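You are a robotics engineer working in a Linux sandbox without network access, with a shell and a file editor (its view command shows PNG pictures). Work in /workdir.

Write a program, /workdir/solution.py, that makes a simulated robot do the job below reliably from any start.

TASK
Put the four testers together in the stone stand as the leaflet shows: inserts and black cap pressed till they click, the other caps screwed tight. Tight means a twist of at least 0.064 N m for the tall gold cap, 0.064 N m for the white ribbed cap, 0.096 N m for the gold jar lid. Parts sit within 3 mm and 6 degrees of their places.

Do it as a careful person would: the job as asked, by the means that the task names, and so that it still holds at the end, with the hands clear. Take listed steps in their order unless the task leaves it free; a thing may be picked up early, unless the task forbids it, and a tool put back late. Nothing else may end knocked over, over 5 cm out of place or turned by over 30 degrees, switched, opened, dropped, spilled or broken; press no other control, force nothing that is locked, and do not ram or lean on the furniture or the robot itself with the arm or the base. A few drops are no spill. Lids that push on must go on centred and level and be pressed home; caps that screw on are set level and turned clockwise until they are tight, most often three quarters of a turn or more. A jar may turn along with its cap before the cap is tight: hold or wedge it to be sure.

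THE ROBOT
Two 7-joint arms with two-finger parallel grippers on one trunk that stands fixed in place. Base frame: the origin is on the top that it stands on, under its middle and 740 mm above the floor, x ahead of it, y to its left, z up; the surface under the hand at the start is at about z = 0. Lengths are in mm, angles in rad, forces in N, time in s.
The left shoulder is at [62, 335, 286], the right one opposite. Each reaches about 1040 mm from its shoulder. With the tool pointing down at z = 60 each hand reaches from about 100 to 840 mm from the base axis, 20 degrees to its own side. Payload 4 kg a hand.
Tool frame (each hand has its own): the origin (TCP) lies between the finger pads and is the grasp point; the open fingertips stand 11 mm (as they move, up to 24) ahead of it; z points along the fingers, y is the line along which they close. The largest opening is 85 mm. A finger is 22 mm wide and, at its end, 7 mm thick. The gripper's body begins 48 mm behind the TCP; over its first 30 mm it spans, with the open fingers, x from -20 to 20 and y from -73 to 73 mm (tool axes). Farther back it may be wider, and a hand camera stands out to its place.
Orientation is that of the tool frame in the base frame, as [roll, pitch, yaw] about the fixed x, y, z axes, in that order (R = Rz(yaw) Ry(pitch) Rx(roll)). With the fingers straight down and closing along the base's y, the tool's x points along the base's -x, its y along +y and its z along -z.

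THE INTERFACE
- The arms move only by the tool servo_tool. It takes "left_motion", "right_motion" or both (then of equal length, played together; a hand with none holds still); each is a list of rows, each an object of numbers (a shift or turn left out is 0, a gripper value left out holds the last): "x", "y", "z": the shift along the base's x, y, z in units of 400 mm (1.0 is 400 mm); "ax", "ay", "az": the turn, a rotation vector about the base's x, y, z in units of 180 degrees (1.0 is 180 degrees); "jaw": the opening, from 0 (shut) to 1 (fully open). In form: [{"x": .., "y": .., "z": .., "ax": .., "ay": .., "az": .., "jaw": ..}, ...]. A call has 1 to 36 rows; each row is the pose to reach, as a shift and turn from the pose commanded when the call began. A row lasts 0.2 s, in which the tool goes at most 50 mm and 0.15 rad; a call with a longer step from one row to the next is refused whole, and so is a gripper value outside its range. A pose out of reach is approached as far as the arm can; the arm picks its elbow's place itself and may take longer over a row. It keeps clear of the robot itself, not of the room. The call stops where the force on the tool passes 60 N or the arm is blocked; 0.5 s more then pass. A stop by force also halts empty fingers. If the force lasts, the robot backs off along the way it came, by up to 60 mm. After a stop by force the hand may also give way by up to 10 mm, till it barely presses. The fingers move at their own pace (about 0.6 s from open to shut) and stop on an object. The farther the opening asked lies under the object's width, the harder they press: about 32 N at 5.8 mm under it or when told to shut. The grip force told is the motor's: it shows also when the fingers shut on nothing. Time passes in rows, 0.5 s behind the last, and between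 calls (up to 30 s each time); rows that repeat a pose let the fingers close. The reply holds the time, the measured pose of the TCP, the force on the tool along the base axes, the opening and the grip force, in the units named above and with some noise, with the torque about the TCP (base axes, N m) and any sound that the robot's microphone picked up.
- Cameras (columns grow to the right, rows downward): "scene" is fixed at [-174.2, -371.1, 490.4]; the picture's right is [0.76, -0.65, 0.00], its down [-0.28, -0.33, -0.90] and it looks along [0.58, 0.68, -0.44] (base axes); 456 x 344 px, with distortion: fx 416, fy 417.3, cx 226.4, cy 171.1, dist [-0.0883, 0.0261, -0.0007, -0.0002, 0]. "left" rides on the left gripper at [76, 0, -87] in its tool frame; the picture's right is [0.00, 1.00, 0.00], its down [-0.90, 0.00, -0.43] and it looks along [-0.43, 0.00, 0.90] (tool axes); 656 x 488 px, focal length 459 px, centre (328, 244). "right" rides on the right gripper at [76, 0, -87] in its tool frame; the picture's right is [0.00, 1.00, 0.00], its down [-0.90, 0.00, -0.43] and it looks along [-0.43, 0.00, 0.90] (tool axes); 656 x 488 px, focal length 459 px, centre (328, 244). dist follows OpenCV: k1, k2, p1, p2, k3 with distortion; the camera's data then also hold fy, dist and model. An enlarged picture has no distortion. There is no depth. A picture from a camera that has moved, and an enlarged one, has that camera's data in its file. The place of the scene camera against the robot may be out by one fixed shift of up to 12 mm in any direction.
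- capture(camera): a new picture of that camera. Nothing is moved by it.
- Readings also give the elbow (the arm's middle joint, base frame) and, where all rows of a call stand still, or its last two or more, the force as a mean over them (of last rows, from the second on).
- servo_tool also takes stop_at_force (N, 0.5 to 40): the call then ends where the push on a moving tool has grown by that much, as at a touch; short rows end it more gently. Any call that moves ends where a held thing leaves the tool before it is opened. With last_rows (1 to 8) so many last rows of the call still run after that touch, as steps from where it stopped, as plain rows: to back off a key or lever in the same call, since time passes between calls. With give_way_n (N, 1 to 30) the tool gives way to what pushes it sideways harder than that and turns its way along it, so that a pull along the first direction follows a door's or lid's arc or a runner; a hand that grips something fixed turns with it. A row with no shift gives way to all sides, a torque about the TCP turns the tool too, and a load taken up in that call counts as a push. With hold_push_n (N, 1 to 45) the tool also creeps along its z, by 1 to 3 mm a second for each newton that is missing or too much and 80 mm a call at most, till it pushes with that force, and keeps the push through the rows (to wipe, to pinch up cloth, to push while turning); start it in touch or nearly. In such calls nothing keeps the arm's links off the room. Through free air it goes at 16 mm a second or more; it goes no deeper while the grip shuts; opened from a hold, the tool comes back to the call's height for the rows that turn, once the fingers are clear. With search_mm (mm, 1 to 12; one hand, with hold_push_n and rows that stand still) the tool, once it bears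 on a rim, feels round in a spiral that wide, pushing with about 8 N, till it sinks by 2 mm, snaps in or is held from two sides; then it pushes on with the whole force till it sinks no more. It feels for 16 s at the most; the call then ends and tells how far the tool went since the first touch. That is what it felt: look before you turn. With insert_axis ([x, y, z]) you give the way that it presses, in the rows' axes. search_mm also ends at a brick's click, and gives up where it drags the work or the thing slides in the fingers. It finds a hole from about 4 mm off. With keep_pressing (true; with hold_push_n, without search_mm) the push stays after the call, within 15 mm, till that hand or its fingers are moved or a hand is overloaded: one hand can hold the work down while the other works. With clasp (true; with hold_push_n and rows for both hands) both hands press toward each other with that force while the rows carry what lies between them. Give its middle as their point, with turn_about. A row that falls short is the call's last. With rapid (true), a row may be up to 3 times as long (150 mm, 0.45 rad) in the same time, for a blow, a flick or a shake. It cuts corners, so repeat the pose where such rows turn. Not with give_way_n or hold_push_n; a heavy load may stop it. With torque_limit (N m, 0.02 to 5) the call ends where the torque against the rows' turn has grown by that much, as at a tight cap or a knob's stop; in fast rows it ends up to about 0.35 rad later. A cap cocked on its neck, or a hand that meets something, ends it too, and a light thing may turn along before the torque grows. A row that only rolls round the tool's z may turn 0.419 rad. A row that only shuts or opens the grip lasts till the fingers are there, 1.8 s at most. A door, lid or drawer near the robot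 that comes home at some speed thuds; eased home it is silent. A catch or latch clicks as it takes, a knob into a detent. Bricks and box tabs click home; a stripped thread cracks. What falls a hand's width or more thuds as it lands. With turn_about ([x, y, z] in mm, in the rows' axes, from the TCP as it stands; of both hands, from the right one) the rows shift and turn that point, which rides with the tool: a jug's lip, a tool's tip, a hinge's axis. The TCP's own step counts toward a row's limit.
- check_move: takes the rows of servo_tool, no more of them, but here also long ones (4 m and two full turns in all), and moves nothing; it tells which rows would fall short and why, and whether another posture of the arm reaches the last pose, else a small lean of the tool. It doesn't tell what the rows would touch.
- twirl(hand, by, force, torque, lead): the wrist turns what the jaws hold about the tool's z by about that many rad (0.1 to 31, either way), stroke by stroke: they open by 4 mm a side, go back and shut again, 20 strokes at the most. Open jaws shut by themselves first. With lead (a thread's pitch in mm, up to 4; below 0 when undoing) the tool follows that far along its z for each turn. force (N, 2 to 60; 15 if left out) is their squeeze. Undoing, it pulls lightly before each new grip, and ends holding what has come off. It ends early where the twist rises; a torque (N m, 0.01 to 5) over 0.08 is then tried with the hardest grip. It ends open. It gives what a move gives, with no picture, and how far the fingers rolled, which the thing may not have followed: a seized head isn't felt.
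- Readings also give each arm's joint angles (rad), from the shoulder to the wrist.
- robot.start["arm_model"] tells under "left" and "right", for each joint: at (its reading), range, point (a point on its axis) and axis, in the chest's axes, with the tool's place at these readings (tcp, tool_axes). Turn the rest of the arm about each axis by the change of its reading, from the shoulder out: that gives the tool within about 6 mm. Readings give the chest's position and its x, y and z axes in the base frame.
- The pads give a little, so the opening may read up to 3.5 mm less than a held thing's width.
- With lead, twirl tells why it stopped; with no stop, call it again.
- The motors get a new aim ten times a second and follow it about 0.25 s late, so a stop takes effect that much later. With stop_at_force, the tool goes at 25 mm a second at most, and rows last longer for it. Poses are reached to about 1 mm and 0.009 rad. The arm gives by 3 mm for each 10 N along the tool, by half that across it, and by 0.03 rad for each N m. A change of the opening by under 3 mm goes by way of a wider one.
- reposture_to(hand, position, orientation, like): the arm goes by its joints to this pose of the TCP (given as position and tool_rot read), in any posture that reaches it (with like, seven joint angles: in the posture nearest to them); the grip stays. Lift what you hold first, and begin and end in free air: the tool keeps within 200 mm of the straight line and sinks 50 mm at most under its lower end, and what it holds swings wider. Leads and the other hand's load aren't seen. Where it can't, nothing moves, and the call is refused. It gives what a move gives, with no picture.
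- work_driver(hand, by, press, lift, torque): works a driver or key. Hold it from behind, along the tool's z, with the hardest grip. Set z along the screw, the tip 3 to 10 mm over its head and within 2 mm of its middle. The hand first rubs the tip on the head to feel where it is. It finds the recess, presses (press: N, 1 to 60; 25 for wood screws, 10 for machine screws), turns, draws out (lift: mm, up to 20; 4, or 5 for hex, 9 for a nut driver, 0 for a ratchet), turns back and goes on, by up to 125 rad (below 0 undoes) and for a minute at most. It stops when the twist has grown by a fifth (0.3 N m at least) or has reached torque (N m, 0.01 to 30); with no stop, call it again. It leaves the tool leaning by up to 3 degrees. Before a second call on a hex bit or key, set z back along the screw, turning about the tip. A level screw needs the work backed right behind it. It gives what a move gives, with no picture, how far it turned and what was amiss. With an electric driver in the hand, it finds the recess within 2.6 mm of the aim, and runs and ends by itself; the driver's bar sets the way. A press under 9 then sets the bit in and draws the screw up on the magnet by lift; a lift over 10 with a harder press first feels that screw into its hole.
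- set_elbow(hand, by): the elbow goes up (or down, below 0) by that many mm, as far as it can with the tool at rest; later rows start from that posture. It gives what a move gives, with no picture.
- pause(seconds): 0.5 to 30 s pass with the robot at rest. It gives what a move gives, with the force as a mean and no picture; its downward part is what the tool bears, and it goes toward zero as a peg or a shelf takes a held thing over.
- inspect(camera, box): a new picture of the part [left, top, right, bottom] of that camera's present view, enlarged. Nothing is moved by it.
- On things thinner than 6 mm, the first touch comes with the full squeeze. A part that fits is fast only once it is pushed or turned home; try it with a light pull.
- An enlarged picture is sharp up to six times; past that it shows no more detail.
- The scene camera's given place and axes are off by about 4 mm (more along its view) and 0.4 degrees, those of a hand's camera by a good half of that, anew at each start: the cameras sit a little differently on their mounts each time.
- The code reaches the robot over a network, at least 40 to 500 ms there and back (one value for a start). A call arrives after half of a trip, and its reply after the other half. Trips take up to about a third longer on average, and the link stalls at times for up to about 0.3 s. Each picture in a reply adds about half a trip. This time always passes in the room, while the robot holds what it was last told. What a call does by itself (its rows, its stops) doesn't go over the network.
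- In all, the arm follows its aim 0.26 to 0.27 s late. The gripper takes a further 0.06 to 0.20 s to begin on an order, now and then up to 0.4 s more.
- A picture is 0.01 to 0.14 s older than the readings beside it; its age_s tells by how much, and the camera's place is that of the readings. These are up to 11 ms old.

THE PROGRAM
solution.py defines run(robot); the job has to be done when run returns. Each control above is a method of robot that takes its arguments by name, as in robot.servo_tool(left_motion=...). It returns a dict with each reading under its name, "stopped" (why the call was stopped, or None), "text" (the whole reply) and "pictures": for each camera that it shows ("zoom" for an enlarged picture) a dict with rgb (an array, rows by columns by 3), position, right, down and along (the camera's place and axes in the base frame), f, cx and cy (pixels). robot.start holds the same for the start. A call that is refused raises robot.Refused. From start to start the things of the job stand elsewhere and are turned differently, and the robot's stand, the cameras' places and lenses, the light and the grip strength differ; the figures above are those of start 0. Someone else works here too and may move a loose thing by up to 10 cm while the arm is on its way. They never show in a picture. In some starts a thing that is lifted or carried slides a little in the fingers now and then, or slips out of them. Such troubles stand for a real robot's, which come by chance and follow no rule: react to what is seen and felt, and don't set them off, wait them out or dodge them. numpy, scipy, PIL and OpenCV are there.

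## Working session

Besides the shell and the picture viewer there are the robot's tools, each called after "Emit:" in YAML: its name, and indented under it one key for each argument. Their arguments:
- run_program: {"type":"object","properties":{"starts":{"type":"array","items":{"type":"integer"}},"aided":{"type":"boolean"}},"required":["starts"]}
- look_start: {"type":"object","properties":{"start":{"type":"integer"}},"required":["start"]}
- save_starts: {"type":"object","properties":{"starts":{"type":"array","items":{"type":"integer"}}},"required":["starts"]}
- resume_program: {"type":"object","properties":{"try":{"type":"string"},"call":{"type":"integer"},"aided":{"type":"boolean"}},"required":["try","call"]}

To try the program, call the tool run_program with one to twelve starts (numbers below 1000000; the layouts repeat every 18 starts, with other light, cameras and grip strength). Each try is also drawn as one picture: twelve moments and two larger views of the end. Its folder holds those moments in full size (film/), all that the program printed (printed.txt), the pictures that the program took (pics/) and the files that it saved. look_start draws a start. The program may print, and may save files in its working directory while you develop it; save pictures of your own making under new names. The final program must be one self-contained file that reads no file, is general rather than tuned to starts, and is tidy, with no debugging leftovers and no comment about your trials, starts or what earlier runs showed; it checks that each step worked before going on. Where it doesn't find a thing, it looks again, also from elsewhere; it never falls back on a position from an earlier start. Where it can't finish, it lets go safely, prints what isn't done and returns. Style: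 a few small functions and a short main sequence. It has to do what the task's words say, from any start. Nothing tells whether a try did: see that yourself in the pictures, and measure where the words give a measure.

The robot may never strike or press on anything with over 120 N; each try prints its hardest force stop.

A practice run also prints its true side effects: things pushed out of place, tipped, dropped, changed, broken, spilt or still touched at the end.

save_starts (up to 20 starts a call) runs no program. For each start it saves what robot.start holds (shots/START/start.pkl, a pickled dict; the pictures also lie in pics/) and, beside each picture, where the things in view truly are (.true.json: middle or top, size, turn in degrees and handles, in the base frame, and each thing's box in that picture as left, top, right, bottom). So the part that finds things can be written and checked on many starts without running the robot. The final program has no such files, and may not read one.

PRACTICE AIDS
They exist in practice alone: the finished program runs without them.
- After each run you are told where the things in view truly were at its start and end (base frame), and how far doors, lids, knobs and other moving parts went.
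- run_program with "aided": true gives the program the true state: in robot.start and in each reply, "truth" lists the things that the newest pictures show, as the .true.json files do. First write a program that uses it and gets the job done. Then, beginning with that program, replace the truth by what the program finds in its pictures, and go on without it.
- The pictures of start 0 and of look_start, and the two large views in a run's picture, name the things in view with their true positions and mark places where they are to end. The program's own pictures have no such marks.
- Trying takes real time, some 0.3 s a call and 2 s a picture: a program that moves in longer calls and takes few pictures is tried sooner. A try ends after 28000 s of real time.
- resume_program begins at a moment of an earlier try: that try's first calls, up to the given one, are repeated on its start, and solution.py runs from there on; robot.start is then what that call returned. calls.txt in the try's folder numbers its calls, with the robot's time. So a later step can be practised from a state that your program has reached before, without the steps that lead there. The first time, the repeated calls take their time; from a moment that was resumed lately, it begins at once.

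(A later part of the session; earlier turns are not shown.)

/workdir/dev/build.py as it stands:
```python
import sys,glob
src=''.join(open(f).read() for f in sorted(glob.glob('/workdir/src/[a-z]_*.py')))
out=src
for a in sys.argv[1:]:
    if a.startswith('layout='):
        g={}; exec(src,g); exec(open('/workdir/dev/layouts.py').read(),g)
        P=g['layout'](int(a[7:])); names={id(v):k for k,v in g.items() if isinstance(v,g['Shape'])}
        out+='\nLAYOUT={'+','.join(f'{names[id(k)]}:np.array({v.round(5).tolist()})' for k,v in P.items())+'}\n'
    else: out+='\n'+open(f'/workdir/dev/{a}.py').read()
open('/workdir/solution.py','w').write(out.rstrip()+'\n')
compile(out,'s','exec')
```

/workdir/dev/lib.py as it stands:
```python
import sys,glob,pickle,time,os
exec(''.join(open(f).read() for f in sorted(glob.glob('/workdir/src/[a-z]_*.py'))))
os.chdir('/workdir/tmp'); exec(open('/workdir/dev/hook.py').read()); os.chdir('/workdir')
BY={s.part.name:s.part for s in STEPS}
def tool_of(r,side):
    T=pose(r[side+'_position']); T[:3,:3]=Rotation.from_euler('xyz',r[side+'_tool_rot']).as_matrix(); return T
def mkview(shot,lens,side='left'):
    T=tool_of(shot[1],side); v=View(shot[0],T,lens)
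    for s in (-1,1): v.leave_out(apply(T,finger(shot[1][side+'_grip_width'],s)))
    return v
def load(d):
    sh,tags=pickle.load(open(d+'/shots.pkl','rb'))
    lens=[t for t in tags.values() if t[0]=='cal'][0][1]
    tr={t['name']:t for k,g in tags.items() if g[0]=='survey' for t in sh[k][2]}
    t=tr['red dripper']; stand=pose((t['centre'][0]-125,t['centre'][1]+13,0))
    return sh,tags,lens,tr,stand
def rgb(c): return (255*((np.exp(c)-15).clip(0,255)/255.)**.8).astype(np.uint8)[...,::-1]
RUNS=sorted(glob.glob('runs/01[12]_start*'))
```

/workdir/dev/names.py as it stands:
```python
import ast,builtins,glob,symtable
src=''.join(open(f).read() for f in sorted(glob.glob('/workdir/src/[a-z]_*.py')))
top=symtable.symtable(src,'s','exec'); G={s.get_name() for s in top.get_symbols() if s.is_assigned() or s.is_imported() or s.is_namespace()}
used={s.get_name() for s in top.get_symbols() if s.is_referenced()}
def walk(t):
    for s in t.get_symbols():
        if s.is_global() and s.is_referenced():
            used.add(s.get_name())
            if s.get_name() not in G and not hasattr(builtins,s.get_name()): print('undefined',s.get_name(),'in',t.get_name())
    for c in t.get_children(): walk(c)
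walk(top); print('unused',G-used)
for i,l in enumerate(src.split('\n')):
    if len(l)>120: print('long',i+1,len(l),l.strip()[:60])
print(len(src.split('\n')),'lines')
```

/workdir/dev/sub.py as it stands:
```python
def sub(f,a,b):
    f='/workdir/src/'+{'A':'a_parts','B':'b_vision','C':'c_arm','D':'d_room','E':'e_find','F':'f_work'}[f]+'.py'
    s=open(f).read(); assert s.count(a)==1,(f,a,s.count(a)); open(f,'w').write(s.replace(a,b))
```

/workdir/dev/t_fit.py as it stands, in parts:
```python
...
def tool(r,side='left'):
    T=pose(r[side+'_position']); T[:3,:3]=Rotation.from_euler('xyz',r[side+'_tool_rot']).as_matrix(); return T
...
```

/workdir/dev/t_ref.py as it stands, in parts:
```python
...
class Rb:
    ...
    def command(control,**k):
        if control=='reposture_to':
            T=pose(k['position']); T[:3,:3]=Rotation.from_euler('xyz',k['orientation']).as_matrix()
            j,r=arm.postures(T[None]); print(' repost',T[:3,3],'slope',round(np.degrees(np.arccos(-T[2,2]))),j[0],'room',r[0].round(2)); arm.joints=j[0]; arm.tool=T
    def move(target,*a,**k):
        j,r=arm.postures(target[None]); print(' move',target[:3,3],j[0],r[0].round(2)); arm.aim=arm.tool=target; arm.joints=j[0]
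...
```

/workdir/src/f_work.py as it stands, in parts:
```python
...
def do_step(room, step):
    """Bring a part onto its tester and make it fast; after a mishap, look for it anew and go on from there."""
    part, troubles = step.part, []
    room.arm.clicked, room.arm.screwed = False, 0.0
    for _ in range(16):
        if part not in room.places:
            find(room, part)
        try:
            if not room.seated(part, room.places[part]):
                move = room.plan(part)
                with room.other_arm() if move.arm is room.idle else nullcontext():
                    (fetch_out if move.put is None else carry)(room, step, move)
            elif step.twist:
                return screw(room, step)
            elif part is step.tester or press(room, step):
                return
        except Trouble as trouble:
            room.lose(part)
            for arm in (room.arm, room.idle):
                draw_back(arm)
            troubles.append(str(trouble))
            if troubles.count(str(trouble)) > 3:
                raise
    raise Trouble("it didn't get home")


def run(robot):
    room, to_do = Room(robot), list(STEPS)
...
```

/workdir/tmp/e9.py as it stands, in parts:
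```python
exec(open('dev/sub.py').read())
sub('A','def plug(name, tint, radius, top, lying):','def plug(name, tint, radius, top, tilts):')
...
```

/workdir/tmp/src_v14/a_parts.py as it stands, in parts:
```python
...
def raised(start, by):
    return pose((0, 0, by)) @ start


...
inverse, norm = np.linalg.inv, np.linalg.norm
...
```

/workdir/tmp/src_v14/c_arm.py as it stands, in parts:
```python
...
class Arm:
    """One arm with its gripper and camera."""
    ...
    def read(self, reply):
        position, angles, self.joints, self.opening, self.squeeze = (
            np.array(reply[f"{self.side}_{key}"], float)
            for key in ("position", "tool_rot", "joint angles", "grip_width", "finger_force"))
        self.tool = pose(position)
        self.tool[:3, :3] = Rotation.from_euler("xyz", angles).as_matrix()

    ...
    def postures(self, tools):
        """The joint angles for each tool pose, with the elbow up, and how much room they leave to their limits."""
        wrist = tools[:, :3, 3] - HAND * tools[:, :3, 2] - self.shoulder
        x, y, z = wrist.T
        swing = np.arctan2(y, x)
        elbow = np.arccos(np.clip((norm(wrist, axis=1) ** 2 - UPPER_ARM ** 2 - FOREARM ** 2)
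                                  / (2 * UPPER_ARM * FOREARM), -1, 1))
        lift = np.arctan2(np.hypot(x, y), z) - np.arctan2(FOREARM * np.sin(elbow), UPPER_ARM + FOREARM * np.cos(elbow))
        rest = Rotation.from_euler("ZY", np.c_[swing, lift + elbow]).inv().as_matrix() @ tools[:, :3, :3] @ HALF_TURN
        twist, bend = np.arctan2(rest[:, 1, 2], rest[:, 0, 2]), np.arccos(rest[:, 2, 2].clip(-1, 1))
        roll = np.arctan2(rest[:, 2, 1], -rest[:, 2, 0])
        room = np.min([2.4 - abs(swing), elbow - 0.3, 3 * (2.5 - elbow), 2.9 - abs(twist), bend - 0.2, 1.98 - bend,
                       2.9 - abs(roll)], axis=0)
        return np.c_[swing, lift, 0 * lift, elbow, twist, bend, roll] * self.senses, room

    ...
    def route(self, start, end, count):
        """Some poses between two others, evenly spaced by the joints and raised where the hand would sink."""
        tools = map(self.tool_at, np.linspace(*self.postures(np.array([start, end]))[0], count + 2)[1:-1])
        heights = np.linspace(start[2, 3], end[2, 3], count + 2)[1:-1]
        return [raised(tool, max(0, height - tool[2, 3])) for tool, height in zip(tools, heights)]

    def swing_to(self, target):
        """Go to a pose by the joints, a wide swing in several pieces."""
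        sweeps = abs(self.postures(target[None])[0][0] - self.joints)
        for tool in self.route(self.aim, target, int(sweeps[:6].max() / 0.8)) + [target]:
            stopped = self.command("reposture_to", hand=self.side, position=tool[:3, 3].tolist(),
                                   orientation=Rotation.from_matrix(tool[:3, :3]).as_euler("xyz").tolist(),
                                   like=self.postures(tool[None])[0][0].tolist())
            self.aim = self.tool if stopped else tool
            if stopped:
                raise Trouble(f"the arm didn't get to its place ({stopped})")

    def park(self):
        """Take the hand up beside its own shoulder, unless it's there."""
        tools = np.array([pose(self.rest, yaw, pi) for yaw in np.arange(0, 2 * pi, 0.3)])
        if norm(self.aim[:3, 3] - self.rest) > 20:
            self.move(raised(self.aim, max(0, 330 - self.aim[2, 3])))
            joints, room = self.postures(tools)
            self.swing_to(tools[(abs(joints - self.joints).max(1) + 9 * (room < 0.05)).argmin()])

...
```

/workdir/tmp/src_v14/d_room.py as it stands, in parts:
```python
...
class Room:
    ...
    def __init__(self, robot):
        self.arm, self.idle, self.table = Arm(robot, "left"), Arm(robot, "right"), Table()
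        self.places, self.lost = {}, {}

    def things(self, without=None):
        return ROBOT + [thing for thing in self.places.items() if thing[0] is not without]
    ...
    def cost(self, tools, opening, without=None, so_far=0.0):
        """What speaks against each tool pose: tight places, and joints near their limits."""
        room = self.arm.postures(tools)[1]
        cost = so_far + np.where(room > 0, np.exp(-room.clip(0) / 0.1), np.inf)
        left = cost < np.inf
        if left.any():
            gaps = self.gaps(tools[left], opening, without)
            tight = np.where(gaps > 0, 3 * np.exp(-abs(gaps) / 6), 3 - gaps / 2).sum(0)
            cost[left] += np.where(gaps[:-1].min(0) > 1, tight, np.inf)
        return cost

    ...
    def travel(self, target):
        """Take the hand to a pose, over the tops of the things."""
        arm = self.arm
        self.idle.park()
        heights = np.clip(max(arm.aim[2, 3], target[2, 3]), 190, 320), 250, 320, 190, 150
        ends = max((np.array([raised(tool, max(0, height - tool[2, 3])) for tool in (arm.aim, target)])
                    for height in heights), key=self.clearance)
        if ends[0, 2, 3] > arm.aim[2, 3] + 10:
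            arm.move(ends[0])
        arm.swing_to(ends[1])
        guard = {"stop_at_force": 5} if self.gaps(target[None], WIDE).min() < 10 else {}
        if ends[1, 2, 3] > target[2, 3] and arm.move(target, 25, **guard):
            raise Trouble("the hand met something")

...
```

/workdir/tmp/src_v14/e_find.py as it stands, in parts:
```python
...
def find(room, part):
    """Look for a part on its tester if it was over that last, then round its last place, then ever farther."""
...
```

Emit:
resume_program:
  try: "020_start63"
  call: 207
  aided: true

```text
start 63: the program ran to its end; ended at 450 s after 12 calls; force stops 0; side effects: tester pump is still touched; picture: runs/022_start63/film.png
truly, at the start (base frame, mm): square roll-on bottle middle [463.0, 392.0, 32.0], turned -64.0 degrees; square spray bottle middle [266.0, 455.0, 34.0], turned -114.0 degrees; square oil bottle middle [195.0, 451.0, 26.0], turned -135.0 degrees; square cream jar middle [374.0, 409.0, 19.0], turned 70.0 degrees; roller ball middle [401.0, 313.0, 54.0], turned -90.0 degrees; tall gold cap middle [455.0, 251.0, 15.0], turned -168.0 degrees; spray pump middle [396.0, 148.0, 10.0], turned 74.0 degrees; black spray cap middle [489.0, 196.0, 16.0], turned -83.0 degrees; red dripper middle [401.0, 217.0, 53.0], turned -90.0 degrees; inner lid middle [188.0, 186.0, 7.0], turned 20.0 degrees; gold jar lid middle [366.0, 16.0, 11.0], turned -180.0 degrees; brush cup middle [266.0, -80.0, 50.0], turned -85.0 degrees; stone tester stand middle [276.0, 230.0, 20.0], turned -90.0 degrees; pocket front middle [401.0, -160.0, 32.0], turned 90.0 degrees; pocket divider middle [446.0, -160.0, 42.0], turned 90.0 degrees; sloping side wall middle [278.0, -162.0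, 52.0], turned -90.0 degrees
truly, at the end (base frame, mm): square spray bottle middle [276.0, 262.0, 58.0], turned -180.0 degrees; square oil bottle middle [276.0, 206.0, 50.0], turned 180.0 degrees; square cream jar middle [276.0, 150.0, 43.0], turned 90.0 degrees; roller ball middle [401.0, 313.0, 54.0], turned -90.0 degrees; spray pump middle [275.0, 259.0, 161.0], turned -15.0 degrees; black spray cap middle [489.0, 196.0, 16.0], turned -83.0 degrees; red dripper middle [276.0, 206.0, 78.0], turned -30.0 degrees; inner lid middle [276.0, 150.0, 64.0], turned -56.0 degrees; gold jar lid middle [366.0, 16.0, 11.0], turned -180.0 degrees; stone tester stand middle [276.0, 230.0, 20.0], turned -90.0 degrees; tester leaflet middle [640.0, 230.0, 133.0], turned -90.0 degrees; brush cup middle [266.0, -80.0, 50.0], turned -85.0 degrees
[ 0.03  0.42 -0.04  1.96 -0.8   0.89  2.06] [447.7 127.7 188.7]
[np.float64(186.0), np.float64(176.0), np.float64(170.0), np.float64(166.0), np.float64(165.0), np.float64(167.0), np.float64(172.0), np.float64(180.0), np.float64(190.0)]
(array([[-0.75,  0.46,  0.  ,  2.33, -0.7 ,  1.21, -0.27]]), array([0.5]))
every row is in reach
direct [275.72 276.38 190.  ] ('REF', 'it found no way there; nothing moved')
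higher [275.72 276.38 230.  ] ('REF', 'it found no way there; nothing moved')
lower [275.72 276.38 180.  ] ('REF', 'it found no way there; nothing moved')
halves [364.88 241.96 189.35] ('ok', array([-0.34,  0.39,  0.01,  2.13, -0.73,  1.12,  0.85]), 431.1)
halves [275.72 276.38 190.  ] ('ok', array([-0.74,  0.46,  0.01,  2.33, -0.69,  1.22, -0.27]), 435.3)
 back ('REF', 'it found no way there; nothing moved')
quarters [411.   195.26 189.02] ('ok', array([-0.17,  0.39, -0.04,  2.03, -0.74,  1.01,  1.43]), 442.3)
quarters [364.88 241.96 189.35] ('ok', array([-0.34,  0.39,  0.  ,  2.12, -0.72,  1.12,  0.84]), 444.9)
quarters [317.44 267.98 189.68] ('ok', array([-0.55,  0.41,  0.01,  2.23, -0.71,  1.19,  0.28]), 447.5)
quarters [275.72 276.38 190.  ] ('ok', array([-0.74,  0.46,  0.01,  2.33, -0.69,  1.22, -0.26]), 450.0)
 back ('REF', 'it found no way there; nothing moved')
```

```bash
cd /workdir; for s in 58 59 61 62 64 65; do echo == $s; awk '/^STEP black/{p=1} /^STEP tall/{p=0} p' runs/020_start$s/log.txt | grep "stop_at_force': \(6\|22\|12\)\|snap\|CARRY\|search" | cut -c1-175; done; echo; awk '/^STEP inner/{p=1} /^STEP red/{p=0} p' runs/020_start61/log.txt | grep "stop_at_force': \(6\|22\|12\)\|snap\|CARRY\|search" | cut -c1-175; python - <<'E'
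import json,glob
print(glob.glob('/workdir/runs/020_start62/film/*'))
E
```

```text
== 58
CARRY black cap left [275.8 212.   97.3] tilt=0 slopes 35 35
  #399 l servo_ 15 t=780.1 p=[276.3, 202.2, 116.5] F=[0.5, -0.6, -1.1] Tz=0.0 yaw=-1.571 w=24.8 g=29.5 {'stop_at_force': 6} stopped in row 13 (left hand): FORCE {'heard': 'sna
  #408 l servo_ 21 t=795.2 p=[276.0, 201.8, 118.5] F=[0.9, 0.9, 1.6] Tz=0.01 yaw=-1.567 w=24.8 g=29.8 {'stop_at_force': 22} stopped in row 10 (left hand): FORCE 
== 59
CARRY black cap left [276.1 162.2  97.3] tilt=0 slopes 35 35
  #382 l servo_ 15 t=801.3 p=[276.3, 151.3, 114.9] F=[0.6, -0.6, 0.4] Tz=0.0 yaw=-1.569 w=24.8 g=40.6 {'stop_at_force': 6} stopped in row 13 (left hand): FORCE {'heard': 'snap
  #391 l servo_ 21 t=816.8 p=[276.3, 151.4, 117.8] F=[0.0, 0.5, 0.6] Tz=-0.03 yaw=-1.565 w=24.7 g=39.5 {'stop_at_force': 22} stopped in row 10 (left hand): FORCE 
== 61
CARRY black cap left [276.  211.9  97.3] tilt=0 slopes 35 35
  #367 l servo_ 15 t=725.2 p=[276.6, 202.3, 116.5] F=[0.7, 0.8, -0.7] Tz=0.01 yaw=-1.569 w=24.3 g=21.9 {'stop_at_force': 6} stopped in row 14 (left hand): FORCE {'heard': 'sna
  #376 l servo_ 21 t=739.0 p=[276.0, 201.8, 117.9] F=[0.5, 0.3, 1.2] Tz=0.02 yaw=-1.573 w=24.6 g=21.7 {'stop_at_force': 22} stopped in row 10 (left hand): FORCE 
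== 62
CARRY black cap left [275.8 262.1  97.3] tilt=0 slopes 8 8
  #487 l servo_ 15 t=1103.1 p=[277.4, 258.8, 116.8] F=[0.3, -0.8, 0.5] Tz=-0.02 yaw=-1.307 w=24.5 g=27.7 {'stop_at_force': 6} stopped in row 13 (left hand): FORCE 
  #488 l servo_ 1 t=1104.9 p=[277.4, 258.8, 116.7] F=[0.4, 0.0, -0.6] Tz=0.01 yaw=-1.307 w=34.6 g=0.1   {'heard': 'snap'}
  #497 l servo_ 21 t=1121.5 p=[276.4, 252.2, 117.4] F=[-0.6, 0.0, 1.0] Tz=-0.02 yaw=-1.566 w=24.8 g=27.7 {'stop_at_force': 22} stopped in row 10 (left hand): FORCE 
== 64
CARRY black cap left [275.9 162.1  97.3] tilt=0 slopes 0 0
CARRY black cap left [275.9 162.1  97.3] tilt=0 slopes 0 0
  #376 l servo_ 15 t=866.9 p=[275.8, 162.1, 116.5] F=[0.3, 0.5, 1.2] Tz=0.02 yaw=-1.569 w=24.2 g=36.4 {'stop_at_force': 6} stopped in row 13 (left hand): FORCE 
  #377 l servo_ 1 t=868.8 p=[275.8, 162.1, 116.5] F=[0.2, -0.1, 0.1] Tz=0.01 yaw=-1.569 w=34.3 g=0.0   {'heard': 'snap'}
  #386 l servo_ 21 t=887.3 p=[276.1, 151.3, 118.0] F=[-0.1, -0.3, 1.5] Tz=0.02 yaw=-1.562 w=24.7 g=36.7 {'stop_at_force': 22} stopped in row 12 (left hand): FORCE 
== 65
CARRY black cap left [276.  262.   97.3] tilt=0 slopes 35 35
  #385 l servo_ 15 t=809.2 p=[275.8, 251.7, 117.1] F=[-0.2, -0.6, -1.2] Tz=-0.02 yaw=-1.571 w=24.8 g=39.8 {'stop_at_force': 6} stopped in row 13 (left hand): FORCE {'heard': '
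  #394 l servo_ 21 t=823.9 p=[275.7, 251.9, 117.9] F=[-0.4, -0.5, 0.4] Tz=0.03 yaw=-1.575 w=24.8 g=39.7 {'stop_at_force': 22} stopped in row 10 (left hand): FORCE 

CARRY inner lid left [276.   99.9  64.8] tilt=0 slopes 0 0
  #141 l servo_ 7 t=262.9 p=[276.5, 99.7, 88.7] F=[-0.6, 1.3, -0.2] Tz=0.02 yaw=-1.576 w=11.4 g=21.6 {'stop_at_force': 6} stopped in row 5 (left hand): FORCE 
  #142 l servo_ 1 t=264.4 p=[276.5, 99.7, 88.7] F=[-0.4, 0.1, 0.1] Tz=0.01 yaw=-1.576 w=22.1 g=0.1   {'heard': 'snap'}
  #151 l servo_ 21 t=278.3 p=[276.8, 99.2, 87.8] F=[0.2, -0.1, 0.2] Tz=-0.01 yaw=-1.571 w=11.9 g=21.7 {'stop_at_force': 22} stopped in row 11 (left hand): FORCE 
['/workdir/runs/020_start62/film/04_202s.png', '/workdir/runs/020_start62/film/11_1277s.png', '/workdir/runs/020_start62/film/01_60s.png', '/workdir/runs/020_start62/film/03_156s.png', '/workdir/runs/020_start62/film/00_0s.png', '/workdir/runs/020_start62/film/05_306s.png', '/workdir/runs/020_start62/film/06_388s.png', '/workdir/runs/020_start62/film/09_965s.png', '/workdir/runs/020_start62/film/08_698s.png', '/workdir/runs/020_start62/film/07_544s.png', '/workdir/runs/020_start62/film/10_1133s.png', '/workdir/runs/020_start62/film/02_88s.png']
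```

```bash
cd /workdir; export OMP_NUM_THREADS=1; grep -n "#38[5-8] " runs/020_start64/log.txt | cut -c1-120; cat > dev/probe.py <<'E'
def run(robot):
    arm = Arm(robot, 'left'); print(arm.tool[:3,3], arm.opening)
    def show():
        r = robot.capture(camera='scene')
        print([(t['name'], t['centre'], t['tilt'], t['foot_top_z']) for t in r['truth'] if 'spray' in t['name']])
    show(); arm.move(raised(arm.aim, 12), 1); show()
    arm.move(raised(arm.aim, -11), 1); show()
E
python dev/build.py probe
```

```text
421:  #385 l servo_ 1 t=884.0 p=[275.3, 152.3, 118.0] F=[0.2, 0.4, 0.7] Tz=0.05 yaw=-1.56 w=24.7 g=36.6   
422:  #386 l servo_ 21 t=887.3 p=[276.1, 151.3, 118.0] F=[-0.1, -0.3, 1.5] Tz=0.02 yaw=-1.562 w=24.7 g=36.7 {'stop_at_fo
423:  #387 l servo_ 1 t=888.7 p=[276.2, 151.5, 117.8] F=[-0.3, 0.1, 0.3] Tz=0.01 yaw=-1.571 w=34.7 g=0.0   
424:  #388 l servo_ 4 t=890.5 p=[276.2, 96.8, 195.9] F=[-0.6, 0.7, -0.8] Tz=0.02 yaw=-1.569 w=34.7 g=0.0   
```

Emit:
resume_program:
  try: "020_start64"
  call: 386
  aided: true

```text
start 64: the program ran to its end; ended at 886 s after 5 calls; force stops 0; side effects: tester black cap is still touched; picture: runs/023_start64/film.png
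truly, at the start (base frame, mm): square spray bottle middle [362.0, 385.0, 34.0], turned -51.0 degrees; square oil bottle middle [333.0, 306.0, 26.0], turned 12.0 degrees; square cream jar middle [248.0, -41.0, 19.0], turned -56.0 degrees; roller ball middle [401.0, 213.0, 54.0], turned -90.0 degrees; tall gold cap middle [218.0, -115.0, 15.0], turned 93.0 degrees; spray pump middle [475.0, 16.0, 10.0], turned 12.0 degrees; black spray cap middle [348.0, 132.0, 16.0], turned -174.0 degrees; red dripper middle [401.0, 117.0, 53.0], turned -90.0 degrees; white ribbed cap middle [469.0, 253.0, 14.0], turned 11.0 degrees; inner lid middle [422.0, -48.0, 7.0], turned -75.0 degrees; gold jar lid middle [164.0, 225.0, 11.0], turned -91.0 degrees; brush cup middle [266.0, -180.0, 50.0], turned -85.0 degrees; stone tester stand middle [276.0, 130.0, 20.0], turned -90.0 degrees; pocket divider middle [446.0, -260.0, 42.0], turned 90.0 degrees; pocket front middle [401.0, -260.0, 32.0], turned 90.0 degrees; sloping side wall middle [278.0, -262.0, 52.0], turned -90.0 degrees
truly, at the end (base frame, mm): square roll-on bottle middle [276.0, 218.0, 56.0], turned 90.0 degrees; square spray bottle middle [276.0, 163.0, 58.0], turned -90.0 degrees; square oil bottle middle [276.0, 106.0, 50.0], turned -88.0 degrees; square cream jar middle [276.0, 50.0, 43.0], turned 2.0 degrees; roller ball middle [276.0, 218.0, 91.0], turned 150.0 degrees; tall gold cap middle [218.0, -115.0, 15.0], turned 93.0 degrees; black spray cap middle [276.0, 163.0, 96.0], turned 70.0 degrees; white ribbed cap middle [276.0, 106.0, 78.0], turned -106.0 degrees; gold jar lid middle [276.0, 50.0, 63.0], turned -176.0 degrees; stone tester stand middle [276.0, 130.0, 20.0], turned -90.0 degrees; brush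 cup middle [266.0, -180.0, 50.0], turned -85.0 degrees; tester leaflet middle [647.0, 148.0, 133.0], turned -91.0 degrees; right post wall middle [278.0, -385.0, 90.0], turned -90.0 degrees; left post wall middle [278.0, -348.0, 90.0], turned -90.0 degrees; sloping side wall middle [278.0, -262.0, 52.0], turned -90.0 degrees; sloping side wall middle [278.0, -304.0, 52.0], turned -90.0 degrees
[276.2 151.3 116.9] 24.4
[('square spray bottle', [276.0, 162.0, 58.0], 0, [24.0, 91.0]), ('spray pump', [276.0, 162.0, 73.0], 0, [37.0, 108.0]), ('black spray cap', [276.0, 161.0, 96.0], 0, [81.0, 112.0])]
[('square spray bottle', [276.0, 162.0, 68.0], 0, [35.0, 102.0]), ('spray pump', [276.0, 162.0, 84.0], 0, [48.0, 119.0]), ('black spray cap', [276.0, 162.0, 107.0], 0, [91.0, 123.0])]
[('square spray bottle', [276.0, 163.0, 58.0], 0, [24.0, 91.0]), ('spray pump', [276.0, 163.0, 73.0], 0, [37.0, 109.0]), ('black spray cap', [276.0, 163.0, 96.0], 0, [81.0, 112.0])]
```

```bash
cd /workdir; export OMP_NUM_THREADS=1; python - <<'E'
exec(open('dev/sub.py').read())
sub('C','''        """The joint angles for each tool pose, with the elbow up, and how much room they leave to their limits."""''',
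'''        """The joint angles for each tool pose, with the elbow up, and the room left to their limits and the mast."""''')
sub('C','''        room = np.min([2.4 - abs(swing), elbow - 0.3, 3 * (2.5 - elbow), 2.9 - abs(twist), bend - 0.2, 1.98 - bend,
                       2.9 - abs(roll)], axis=0)''','''        room = np.min([2 - abs(self.sign * swing - 0.4), elbow - 0.3, 3 * (2.5 - elbow), 2.9 - abs(twist),
                       bend - 0.2, 1.98 - bend, 2.9 - abs(roll)], axis=0)''')
sub('C','''        """Go to a pose by the joints, a wide swing in several pieces."""
        sweeps = abs(self.postures(target[None])[0][0] - self.joints)
        for tool in self.route(self.aim, target, int(sweeps[:6].max() / 0.8)) + [target]:
            stopped = self.command("reposture_to", hand=self.side, position=tool[:3, 3].tolist(),
                                   orientation=Rotation.from_matrix(tool[:3, :3]).as_euler("xyz").tolist(),
                                   like=self.postures(tool[None])[0][0].tolist())
            self.aim = self.tool if stopped else tool
            if stopped:
''','''        """Go to a pose by the joints, a wide swing in several pieces, and a piece that's refused in halves."""
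        sweeps = abs(self.postures(target[None])[0][0] - self.joints)
        way, refusals = self.route(self.aim, target, int(sweeps[:6].max() / 0.8)) + [target], 0
        while way:
            try:
                stopped = self.command("reposture_to", hand=self.side, position=way[0][:3, 3].tolist(),
                                       orientation=Rotation.from_matrix(way[0][:3, :3]).as_euler("xyz").tolist(),
                                       like=self.postures(way[0][None])[0][0].tolist())
            except Trouble:
                way, refusals = self.route(self.aim, way[0], 1) + way, refusals + 1
                if refusals > 3:
                    raise
                continue
            self.aim = self.tool if stopped else way.pop(0)
            if stopped:
''')
sub('D','''        self.places, self.lost = {}, {}
''','''        self.places, self.lost = {}, {}
        self.goals, self.unlucky = [], []       # where the hand went in this attempt, and in those that kept failing
''')
sub('D','''        """What speaks against each tool pose: tight places, and joints near their limits."""
        room = self.arm.postures(tools)[1]
        cost = so_far + np.where(room > 0, np.exp(-room.clip(0) / 0.1), np.inf)
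''','''        """What speaks against each tool pose: tight places, joints near their limits, and failures near it."""
        room = self.arm.postures(tools)[1]
        cost = so_far + np.where(room > 0, np.exp(-room.clip(0) / 0.1), np.inf)
        for goal in self.unlucky:
            apart = tools - goal
            cost += 2 * (norm(apart[:, :2, 3], axis=1) < 30) * (norm(apart[:, :3, :3], axis=(1, 2)) < 0.5)
''')
sub('D','''        arm = self.arm
        self.idle.park()
''','''        arm = self.arm
        self.goals.append(target)
        self.idle.park()
''')
sub('F','''    room.arm.clicked, room.arm.screwed = False, 0.0
    for _ in range(16):
        if part not in room.places:
            find(room, part)
        try:
''','''    room.arm.clicked, room.arm.screwed, room.unlucky = False, 0.0, []
    for _ in range(16):
        if part not in room.places:
            find(room, part)
        room.goals = []
        try:
''')
sub('F','''            troubles.append(str(trouble))
            if troubles.count(str(trouble)) > 3:
                raise
''','''            if troubles.count(str(trouble)) > 3:
                raise
            if str(trouble) in troubles:
                room.unlucky += room.goals
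            troubles.append(str(trouble))
''')
E
python dev/names.py; cat dev/t_plan.py; cat dev/layouts.py | head -30
```

```text
unused {'run'}
1280 lines
exec(open('/workdir/dev/lib.py').read()); exec(open('dev/layouts.py').read())
class R: start=pickle.load(open('shots/0/start.pkl','rb'))
sl=lambda t: round(np.degrees(np.arccos(-t[2,2].clip(-1,1))))
rng=np.random.default_rng(0)
worst=[]
def check(arm,a,b):
    e=np.array([raised(t,max(0,190-t[2,3])) for t in (a,b)]); J=arm.postures(e)[0]
    P=[e[0]]+arm.route(e[0],e[1],int(abs(J[1]-J[0])[:6].max()/.8))+[e[1]]
    for p,q in zip(P,P[1:]):
        j,room=arm.postures(np.array([p,q])); W=np.array([arm.tool_at(x)[:3,3] for x in np.linspace(*j,11)])
        worst.append((min(p[2,3],q[2,3])-W[:,2].min(), norm(W-np.linspace(p[:3,3],q[:3,3],11),axis=1).max(), room.min(), len(P)))
for s in range(18):
    room=Room(R); room.places=layout(s); out=[]
    for st in STEPS:
        if st.part not in room.places: out.append('?'); room.places[st.part]=room.seat(st.part); continue
        for _ in range(4):
            m=room.plan(st.part)
            if m is None: out.append('NONE'); break
            check(m.arm,m.pick,m.put)
            room.places[st.part]=m.place; out.append(f"{'R' if m.arm is room.idle else ''}{sl(m.pick)}/{sl(m.put)}")
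            if room.seated(st.part,m.place): break
            out[-1]+='>'
    print(s,' '.join(out))
w=np.array(worst); print('sink',np.sort(w[:,0])[-4:],'stray',np.sort(w[:,1])[-4:],'room',np.sort(w[:,2])[:4],np.bincount(w[:,3].astype(int)))
worst.clear(); res=[]
for i in range(60):
    s=i%18; room=Room(R); room.places=layout(s); part=[DRIPPER,BALL,INNER_LID][i%3]
    for st in STEPS[:[x.part for x in STEPS].index(part)]: room.places[st.part]=room.seat(st.part)
    while True:
        w=resting(part,part.tilts[1 if part in PLUGS else rng.integers(1,3)],rng.uniform(0,7),room.places[RACK][:3,3]+rng.normal(0,1,3)*(50,70,0))
        if all(distance(*t,hull(part,w)).min()>.3 for t in room.things(part)) and w[0,3]<520: break
    room.places[part]=w; near=min(distance(*t,middle(part,w)[None])[0] for t in room.things(part))
    m=room.plan(part); r='plan'
    if m is None:
        try: t,tp=room.pinch(part,min(WIDE,2*span(part)+6)); r=f'pinch{sl(t)}:{np.degrees(np.arccos(tp[2,2])):.0f}'
        except Trouble: r='NONE'
    else: check(m.arm,m.pick,m.put)
    res.append(f'{part.name[:5]} {np.degrees(np.arccos(w[2,2])):.0f} d{near:.0f} {r}')
print(' | '.join(sorted(res)))
w=np.array(worst); print('sink',np.sort(w[:,0])[-4:],'stray',np.sort(w[:,1])[-4:],'room',np.sort(w[:,2])[:4],np.bincount(w[:,3].astype(int)))
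import json,pickle
NAMES={'square cream jar':JAR,'square oil bottle':OIL,'square spray bottle':SPRAY,'square roll-on bottle':ROLL_ON,'inner lid':INNER_LID,'red dripper':DRIPPER,'roller ball':BALL,'spray pump':PUMP,'gold jar lid':JAR_LID,'white ribbed cap':WHITE_CAP,'black spray cap':BLACK_CAP,'tall gold cap':GOLD_CAP}
def true_pose(t):
    sh=NAMES[t['name']]; x,y,z=t['centre']; yaw=np.radians(t['yaw'])
    if t['tilt']>60: return pose((x,y,sh.width/2 if sh is PUMP else z),yaw-pi/2,pi/2)@pose((0,0,-sh.height/2))
    return pose((x,y,t['foot_top_z'][0]),yaw)
def layout(s):
    th={}
    for k in (s%18,s%18+18):
      for c in ('scene','left','right'):
        try: L=json.load(open(f'/workdir/shots/{k}/pics/000_{c}.true.json'))['things']
        except OSError: continue
        for t in L: th[t['name']]=t
    P={NAMES[n]:true_pose(t) for n,t in th.items() if n in NAMES}
    st={**{k:(276,130) for k in(1,5,6,10,12,15,16)},**{k:(276,180) for k in(4,7,14)},**{k:(276,230) for k in(0,8,9,11,13,17)},2:(276,530),3:(226,480)}[s%18]
    P[STAND]=pose((*st,0)); P[RACK]=pose((st[0]+125,st[1]+35,0))
    P.setdefault(DRIPPER,P[RACK]@pose((0,-48,43))); P.setdefault(BALL,P[RACK]@pose((0,48,43)))
    return P
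```

```bash
cd /workdir; python dev/build.py hook trace; cp -r src tmp/src_v15
```

```text
(no output)
```

Emit:
run_program:
  starts: [66,67,68,69,70,78,81]

```text
start 66: the program ran to its end; ended at 841 s after 417 calls; force stops 0; side effects: none; picture: runs/024_start66/film.png
truly, at the start (base frame, mm): square roll-on bottle middle [420.0, 50.0, 32.0], turned -169.0 degrees; square spray bottle middle [361.0, 45.0, 34.0], turned -64.0 degrees; square oil bottle middle [480.0, 407.0, 26.0], turned -28.0 degrees; square cream jar middle [103.0, 113.0, 19.0], turned -73.0 degrees; roller ball middle [401.0, 213.0, 54.0], turned -90.0 degrees; tall gold cap middle [102.0, 248.0, 15.0], turned -30.0 degrees; spray pump middle [345.0, -39.0, 10.0], turned 137.0 degrees; black spray cap middle [182.0, -100.0, 16.0], turned 42.0 degrees; red dripper middle [401.0, 117.0, 53.0], turned -90.0 degrees; white ribbed cap middle [462.0, 281.0, 14.0], turned 150.0 degrees; inner lid middle [431.0, -97.0, 7.0], turned 85.0 degrees; gold jar lid middle [251.0, -62.0, 11.0], turned -150.0 degrees; pocket divider middle [446.0, -260.0, 42.0], turned 90.0 degrees; pocket front middle [401.0, -260.0, 32.0], turned 90.0 degrees; teal t-shirt middle [445.0, 604.0, 18.0]; brush cup middle [266.0, -180.0, 50.0], turned -85.0 degrees
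truly, at the end (base frame, mm): square roll-on bottle middle [276.0, 218.0, 56.0], turned -177.0 degrees; square spray bottle middle [276.0, 162.0, 58.0], turned 180.0 degrees; square oil bottle middle [276.0, 106.0, 50.0], turned 2.0 degrees; square cream jar middle [276.0, 50.0, 43.0], turned 1.0 degrees; tall gold cap middle [276.0, 218.0, 91.0], turned -72.0 degrees; spray pump middle [276.0, 162.0, 73.0], turned 179.0 degrees; black spray cap middle [276.0, 162.0, 96.0], turned -63.0 degrees; white ribbed cap middle [276.0, 106.0, 78.0], turned 17.0 degrees; inner lid middle [276.0, 50.0, 64.0], turned 132.0 degrees; gold jar lid middle [276.0, 50.0, 63.0], turned -28.0 degrees; right post wall middle [278.0, -385.0, 90.0], turned -90.0 degrees; left post wall middle [278.0, -348.0, 90.0], turned -90.0 degrees
find inner lid 270.8
The four testers are together.

start 67: the program ran to its end; ended at 772 s after 416 calls; force stops 0; side effects: none; picture: runs/024_start67/film.png
truly, at the start (base frame, mm): square roll-on bottle middle [233.0, 459.0, 32.0], turned 6.0 degrees; square spray bottle middle [316.0, 399.0, 34.0], turned 38.0 degrees; square oil bottle middle [367.0, 431.0, 26.0], turned -95.0 degrees; square cream jar middle [116.0, 216.0, 19.0], turned 57.0 degrees; roller ball middle [401.0, 313.0, 54.0], turned -90.0 degrees; tall gold cap middle [408.0, 60.0, 15.0], turned 149.0 degrees; black spray cap middle [496.0, 187.0, 16.0], turned -40.0 degrees; red dripper middle [401.0, 217.0, 53.0], turned -90.0 degrees; white ribbed cap middle [175.0, 333.0, 14.0], turned -159.0 degrees; inner lid middle [190.0, 121.0, 7.0], turned 67.0 degrees; gold jar lid middle [367.0, -18.0, 11.0], turned 51.0 degrees; brush cup middle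 [266.0, -80.0, 50.0], turned -85.0 degrees; pocket divider middle [446.0, -160.0, 42.0], turned 90.0 degrees; pocket front middle [401.0, -160.0, 32.0], turned 90.0 degrees; sloping side wall middle [278.0, -162.0, 52.0], turned -90.0 degrees; sloping side wall middle [278.0, -204.0, 52.0], turned -90.0 degrees
truly, at the end (base frame, mm): square roll-on bottle middle [276.0, 318.0, 56.0], turned 2.0 degrees; square spray bottle middle [276.0, 262.0, 58.0], turned -90.0 degrees; square oil bottle middle [276.0, 206.0, 50.0], turned -178.0 degrees; square cream jar middle [276.0, 150.0, 43.0], turned 92.0 degrees; roller ball middle [276.0, 318.0, 91.0], turned -58.0 degrees; tall gold cap middle [276.0, 318.0, 91.0], turned -14.0 degrees; black spray cap middle [276.0, 262.0, 96.0], turned 19.0 degrees; red dripper middle [276.0, 206.0, 78.0], turned -88.0 degrees; white ribbed cap middle [276.0, 206.0, 78.0], turned -128.0 degrees; gold jar lid middle [276.0, 150.0, 63.0], turned 175.0 degrees; right post wall middle [278.0, -285.0, 90.0], turned -90.0 degrees
The four testers are together.

start 68: the program ran to its end; ended at 1047 s after 536 calls; force stops 0; side effects: none; picture: runs/024_start68/film.png
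truly, at the start (base frame, mm): square roll-on bottle middle [171.0, 379.0, 32.0], turned 24.0 degrees; square spray bottle middle [281.0, 355.0, 34.0], turned 10.0 degrees; square oil bottle middle [422.0, 66.0, 26.0], turned -55.0 degrees; square cream jar middle [377.0, 395.0, 19.0], turned 23.0 degrees; roller ball middle [401.0, 263.0, 54.0], turned -90.0 degrees; tall gold cap middle [123.0, 40.0, 15.0], turned -99.0 degrees; spray pump middle [468.0, 253.0, 10.0], turned -176.0 degrees; black spray cap middle [201.0, 272.0, 16.0], turned 30.0 degrees; red dripper middle [401.0, 167.0, 53.0], turned -90.0 degrees; white ribbed cap middle [122.0, 132.0, 14.0], turned 145.0 degrees; inner lid middle [241.0, -58.0, 7.0], turned 26.0 degrees; gold jar lid middle [101.0, 207.0, 11.0], turned -31.0 degrees; teal t-shirt middle [445.0, 654.0, 18.0]; yellow basket middle [436.0, 655.0, 23.0], turned 90.0 degrees; brush cup middle [266.0, -130.0, 50.0], turned -85.0 degrees; folded teal t-shirt middle [181.0, 640.0, 31.0], turned -89.0 degrees
truly, at the end (base frame, mm): square roll-on bottle middle [276.0, 268.0, 56.0], turned 3.0 degrees; square spray bottle middle [276.0, 212.0, 58.0], turned -90.0 degrees; square oil bottle middle [276.0, 156.0, 50.0], turned -88.0 degrees; square cream jar middle [276.0, 100.0, 43.0], turned 1.0 degrees; roller ball middle [276.0, 268.0, 91.0], turned 145.0 degrees; tall gold cap middle [276.0, 268.0, 91.0], turned 174.0 degrees; spray pump middle [276.0, 212.0, 73.0], turned -14.0 degrees; black spray cap middle [276.0, 212.0, 97.0], turned 45.0 degrees; red dripper middle [276.0, 156.0, 78.0], turned -88.0 degrees; white ribbed cap middle [276.0, 156.0, 78.0], turned -76.0 degrees; gold jar lid middle [276.0, 100.0, 63.0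], turned -134.0 degrees; right post wall middle [278.0, -335.0, 90.0], turned -90.0 degrees; left post wall middle [278.0, -299.0, 90.0], turned -90.0 degrees
find cream jar 133.7
put back oil bottle 232.4
put back inner lid 373.2
put back spray pump 507.0
put back roller ball 598.1
put back roller ball 632.9
The four testers are together.

start 69: the program ran to its end; ended at 992 s after 510 calls; force stops 0; side effects: none; picture: runs/024_start69/film.png
truly, at the start (base frame, mm): square roll-on bottle middle [479.0, 253.0, 32.0], turned -70.0 degrees; square spray bottle middle [361.0, 377.0, 34.0], turned -11.0 degrees; square oil bottle middle [156.0, 255.0, 26.0], turned 68.0 degrees; square cream jar middle [462.0, 81.0, 19.0], turned 77.0 degrees; roller ball middle [401.0, 213.0, 54.0], turned -90.0 degrees; tall gold cap middle [347.0, 109.0, 15.0], turned -119.0 degrees; spray pump middle [276.0, 308.0, 10.0], turned 70.0 degrees; black spray cap middle [342.0, -40.0, 16.0], turned -124.0 degrees; red dripper middle [401.0, 117.0, 53.0], turned -90.0 degrees; white ribbed cap middle [427.0, -101.0, 14.0], turned -46.0 degrees; inner lid middle [405.0, -21.0, 7.0], turned 115.0 degrees; gold jar lid middle [163.0, 186.0, 11.0], turned 113.0 degrees; teal t-shirt middle [445.0, 604.0, 18.0]; brush cup middle [266.0, -180.0, 50.0], turned -85.0 degrees; yellow basket middle [436.0, 605.0, 23.0], turned 90.0 degrees; pocket divider middle [446.0, -260.0, 42.0], turned 90.0 degrees
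truly, at the end (base frame, mm): square roll-on bottle middle [276.0, 218.0, 56.0], turned -1.0 degrees; square spray bottle middle [276.0, 162.0, 58.0], turned 0.0 degrees; square oil bottle middle [276.0, 106.0, 50.0], turned 1.0 degrees; square cream jar middle [276.0, 50.0, 43.0], turned -179.0 degrees; roller ball middle [276.0, 218.0, 91.0], turned 150.0 degrees; tall gold cap middle [276.0, 218.0, 91.0], turned 167.0 degrees; spray pump middle [276.0, 162.0, 73.0], turned -163.0 degrees; black spray cap middle [276.0, 162.0, 96.0], turned 116.0 degrees; red dripper middle [276.0, 106.0, 78.0], turned 167.0 degrees; white ribbed cap middle [276.0, 106.0, 78.0], turned -16.0 degrees; gold jar lid middle [276.0, 50.0, 63.0], turned 2.0 degrees; right post wall middle [278.0, -385.0, 90.0], turned -90.0 degrees; left post wall middle [278.0, -349.0, 90.0], turned -90.0 degrees; sloping side wall middle [278.0, -304.0, 52.0], turned -90.0 degrees
put back spray bottle 207.8
put back roller ball 503.4
put back roller ball 532.8
put back roller ball 562.7
put back gold jar lid 635.7
The four testers are together.

start 70: the program ran to its end; ended at 821 s after 394 calls; force stops 0; side effects: none; picture: runs/024_start70/film.png
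truly, at the start (base frame, mm): square roll-on bottle middle [468.0, 235.0, 32.0], turned -25.0 degrees; square spray bottle middle [336.0, 303.0, 34.0], turned -136.0 degrees; square oil bottle middle [442.0, 21.0, 26.0], turned -161.0 degrees; square cream jar middle [182.0, 332.0, 19.0], turned 12.0 degrees; roller ball middle [401.0, 213.0, 54.0], turned -90.0 degrees; tall gold cap middle [190.0, 173.0, 15.0], turned 163.0 degrees; spray pump middle [356.0, -142.0, 10.0], turned 112.0 degrees; black spray cap middle [482.0, 84.0, 16.0], turned 151.0 degrees; red dripper middle [401.0, 117.0, 53.0], turned -90.0 degrees; white ribbed cap middle [194.0, -21.0, 14.0], turned 65.0 degrees; inner lid middle [427.0, 305.0, 7.0], turned 158.0 degrees; gold jar lid middle [131.0, 144.0, 11.0], turned 87.0 degrees; stone tester stand middle [276.0, 130.0, 20.0], turned -90.0 degrees; brush cup middle [266.0, -180.0, 50.0], turned -85.0 degrees; tester leaflet middle [643.0, 114.0, 133.0], turned -89.0 degrees; pocket divider middle [446.0, -260.0, 42.0], turned 90.0 degrees
truly, at the end (base frame, mm): square roll-on bottle middle [276.0, 218.0, 56.0], turned 1.0 degrees; square spray bottle middle [276.0, 162.0, 58.0], turned 89.0 degrees; square oil bottle middle [276.0, 106.0, 50.0], turned 180.0 degrees; square cream jar middle [276.0, 50.0, 43.0], turned 1.0 degrees; roller ball middle [276.0, 218.0, 91.0], turned 91.0 degrees; tall gold cap middle [276.0, 218.0, 91.0], turned 149.0 degrees; black spray cap middle [276.0, 162.0, 96.0], turned 166.0 degrees; red dripper middle [276.0, 106.0, 78.0], turned 90.0 degrees; white ribbed cap middle [276.0, 106.0, 78.0], turned 156.0 degrees; inner lid middle [276.0, 50.0, 64.0], turned 144.0 degrees; gold jar lid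 middle [276.0, 50.0, 63.0], turned -28.0 degrees; right post wall middle [278.0, -385.0, 90.0], turned -90.0 degrees; left post wall middle [278.0, -348.0, 90.0], turned -90.0 degrees; sloping side wall middle [278.0, -304.0, 52.0], turned -90.0 degrees
The four testers are together.

start 78: the program ran to its end; ended at 1196 s after 557 calls; force stops 0; side effects: none; picture: runs/024_start78/film.png
truly, at the start (base frame, mm): square roll-on bottle middle [357.0, 302.0, 32.0], turned 146.0 degrees; square spray bottle middle [195.0, 104.0, 34.0], turned -72.0 degrees; square oil bottle middle [309.0, 285.0, 26.0], turned 98.0 degrees; square cream jar middle [439.0, 283.0, 19.0], turned 66.0 degrees; roller ball middle [401.0, 213.0, 54.0], turned -90.0 degrees; tall gold cap middle [346.0, -97.0, 15.0], turned 58.0 degrees; spray pump middle [197.0, 373.0, 10.0], turned -128.0 degrees; black spray cap middle [501.0, 181.0, 16.0], turned 120.0 degrees; red dripper middle [401.0, 117.0, 53.0], turned -90.0 degrees; white ribbed cap middle [417.0, 68.0, 14.0], turned 8.0 degrees; inner lid middle [359.0, 38.0, 7.0], turned -106.0 degrees; gold jar lid middle [221.0, -54.0, 11.0], turned -112.0 degrees; tester leaflet middle [642.0, 140.0, 133.0], turned -92.0 degrees; stone tester stand middle [276.0, 130.0, 20.0], turned -90.0 degrees; teal t-shirt middle [445.0, 604.0, 18.0]; yellow basket middle [436.0, 605.0, 23.0], turned 90.0 degrees
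truly, at the end (base frame, mm): square roll-on bottle middle [276.0, 218.0, 56.0], turned 89.0 degrees; square spray bottle middle [276.0, 162.0, 58.0], turned 179.0 degrees; square oil bottle middle [276.0, 106.0, 50.0], turned 92.0 degrees; square cream jar middle [276.0, 50.0, 43.0], turned 1.0 degrees; tall gold cap middle [276.0, 218.0, 91.0], turned 147.0 degrees; black spray cap middle [276.0, 162.0, 96.0], turned -89.0 degrees; red dripper middle [276.0, 106.0, 78.0], turned -103.0 degrees; white ribbed cap middle [276.0, 106.0, 78.0], turned 176.0 degrees; inner lid middle [276.0, 50.0, 64.0], turned -30.0 degrees; gold jar lid middle [276.0, 50.0, 63.0], turned 107.0 degrees; right post wall middle [278.0, -385.0, 90.0], turned -90.0 degrees; left post wall middle [278.0, -348.0, 90.0], turned -90.0 degrees; sloping side wall middle [278.0, -304.0, 52.0], turned -90.0 degrees
put back spray bottle 212.1
put back roller ball 542.5
put back gold jar lid 627.4
find gold jar lid 669.9
put back gold jar lid 751.9
put back gold jar lid 806.9
The four testers are together.

start 81: the program ran to its end; ended at 806 s after 412 calls; force stops 0; side effects: none; picture: runs/024_start81/film.png
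truly, at the start (base frame, mm): square roll-on bottle middle [463.0, 392.0, 32.0], turned -64.0 degrees; square spray bottle middle [266.0, 455.0, 34.0], turned -114.0 degrees; square oil bottle middle [195.0, 451.0, 26.0], turned -135.0 degrees; square cream jar middle [375.0, 409.0, 19.0], turned 70.0 degrees; roller ball middle [401.0, 313.0, 54.0], turned -90.0 degrees; tall gold cap middle [456.0, 251.0, 15.0], turned -168.0 degrees; spray pump middle [396.0, 148.0, 10.0], turned 74.0 degrees; black spray cap middle [489.0, 196.0, 16.0], turned -83.0 degrees; red dripper middle [401.0, 217.0, 53.0], turned -90.0 degrees; inner lid middle [188.0, 186.0, 7.0], turned 20.0 degrees; gold jar lid middle [366.0, 16.0, 11.0], turned -180.0 degrees; brush cup middle [266.0, -80.0, 50.0], turned -85.0 degrees; teal t-shirt middle [445.0, 704.0, 18.0]; yellow basket middle [436.0, 705.0, 23.0], turned 90.0 degrees; tester leaflet middle [640.0, 230.0, 133.0], turned -90.0 degrees; pocket divider middle [446.0, -160.0, 42.0], turned 90.0 degrees
truly, at the end (base frame, mm): square roll-on bottle middle [276.0, 318.0, 56.0], turned 178.0 degrees; square spray bottle middle [276.0, 262.0, 58.0], turned 180.0 degrees; square oil bottle middle [276.0, 206.0, 50.0], turned -178.0 degrees; square cream jar middle [276.0, 150.0, 43.0], turned 91.0 degrees; roller ball middle [276.0, 318.0, 91.0], turned -61.0 degrees; tall gold cap middle [276.0, 318.0, 91.0], turned 41.0 degrees; spray pump middle [276.0, 262.0, 73.0], turned -18.0 degrees; black spray cap middle [276.0, 262.0, 96.0], turned -22.0 degrees; red dripper middle [276.0, 206.0, 78.0], turned -29.0 degrees; white ribbed cap middle [276.0, 206.0, 78.0], turned 136.0 degrees; gold jar lid middle [276.0, 150.0,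 63.0], turned 107.0 degrees; right post wall middle [278.0, -285.0, 90.0], turned -90.0 degrees
The four testers are together.
```

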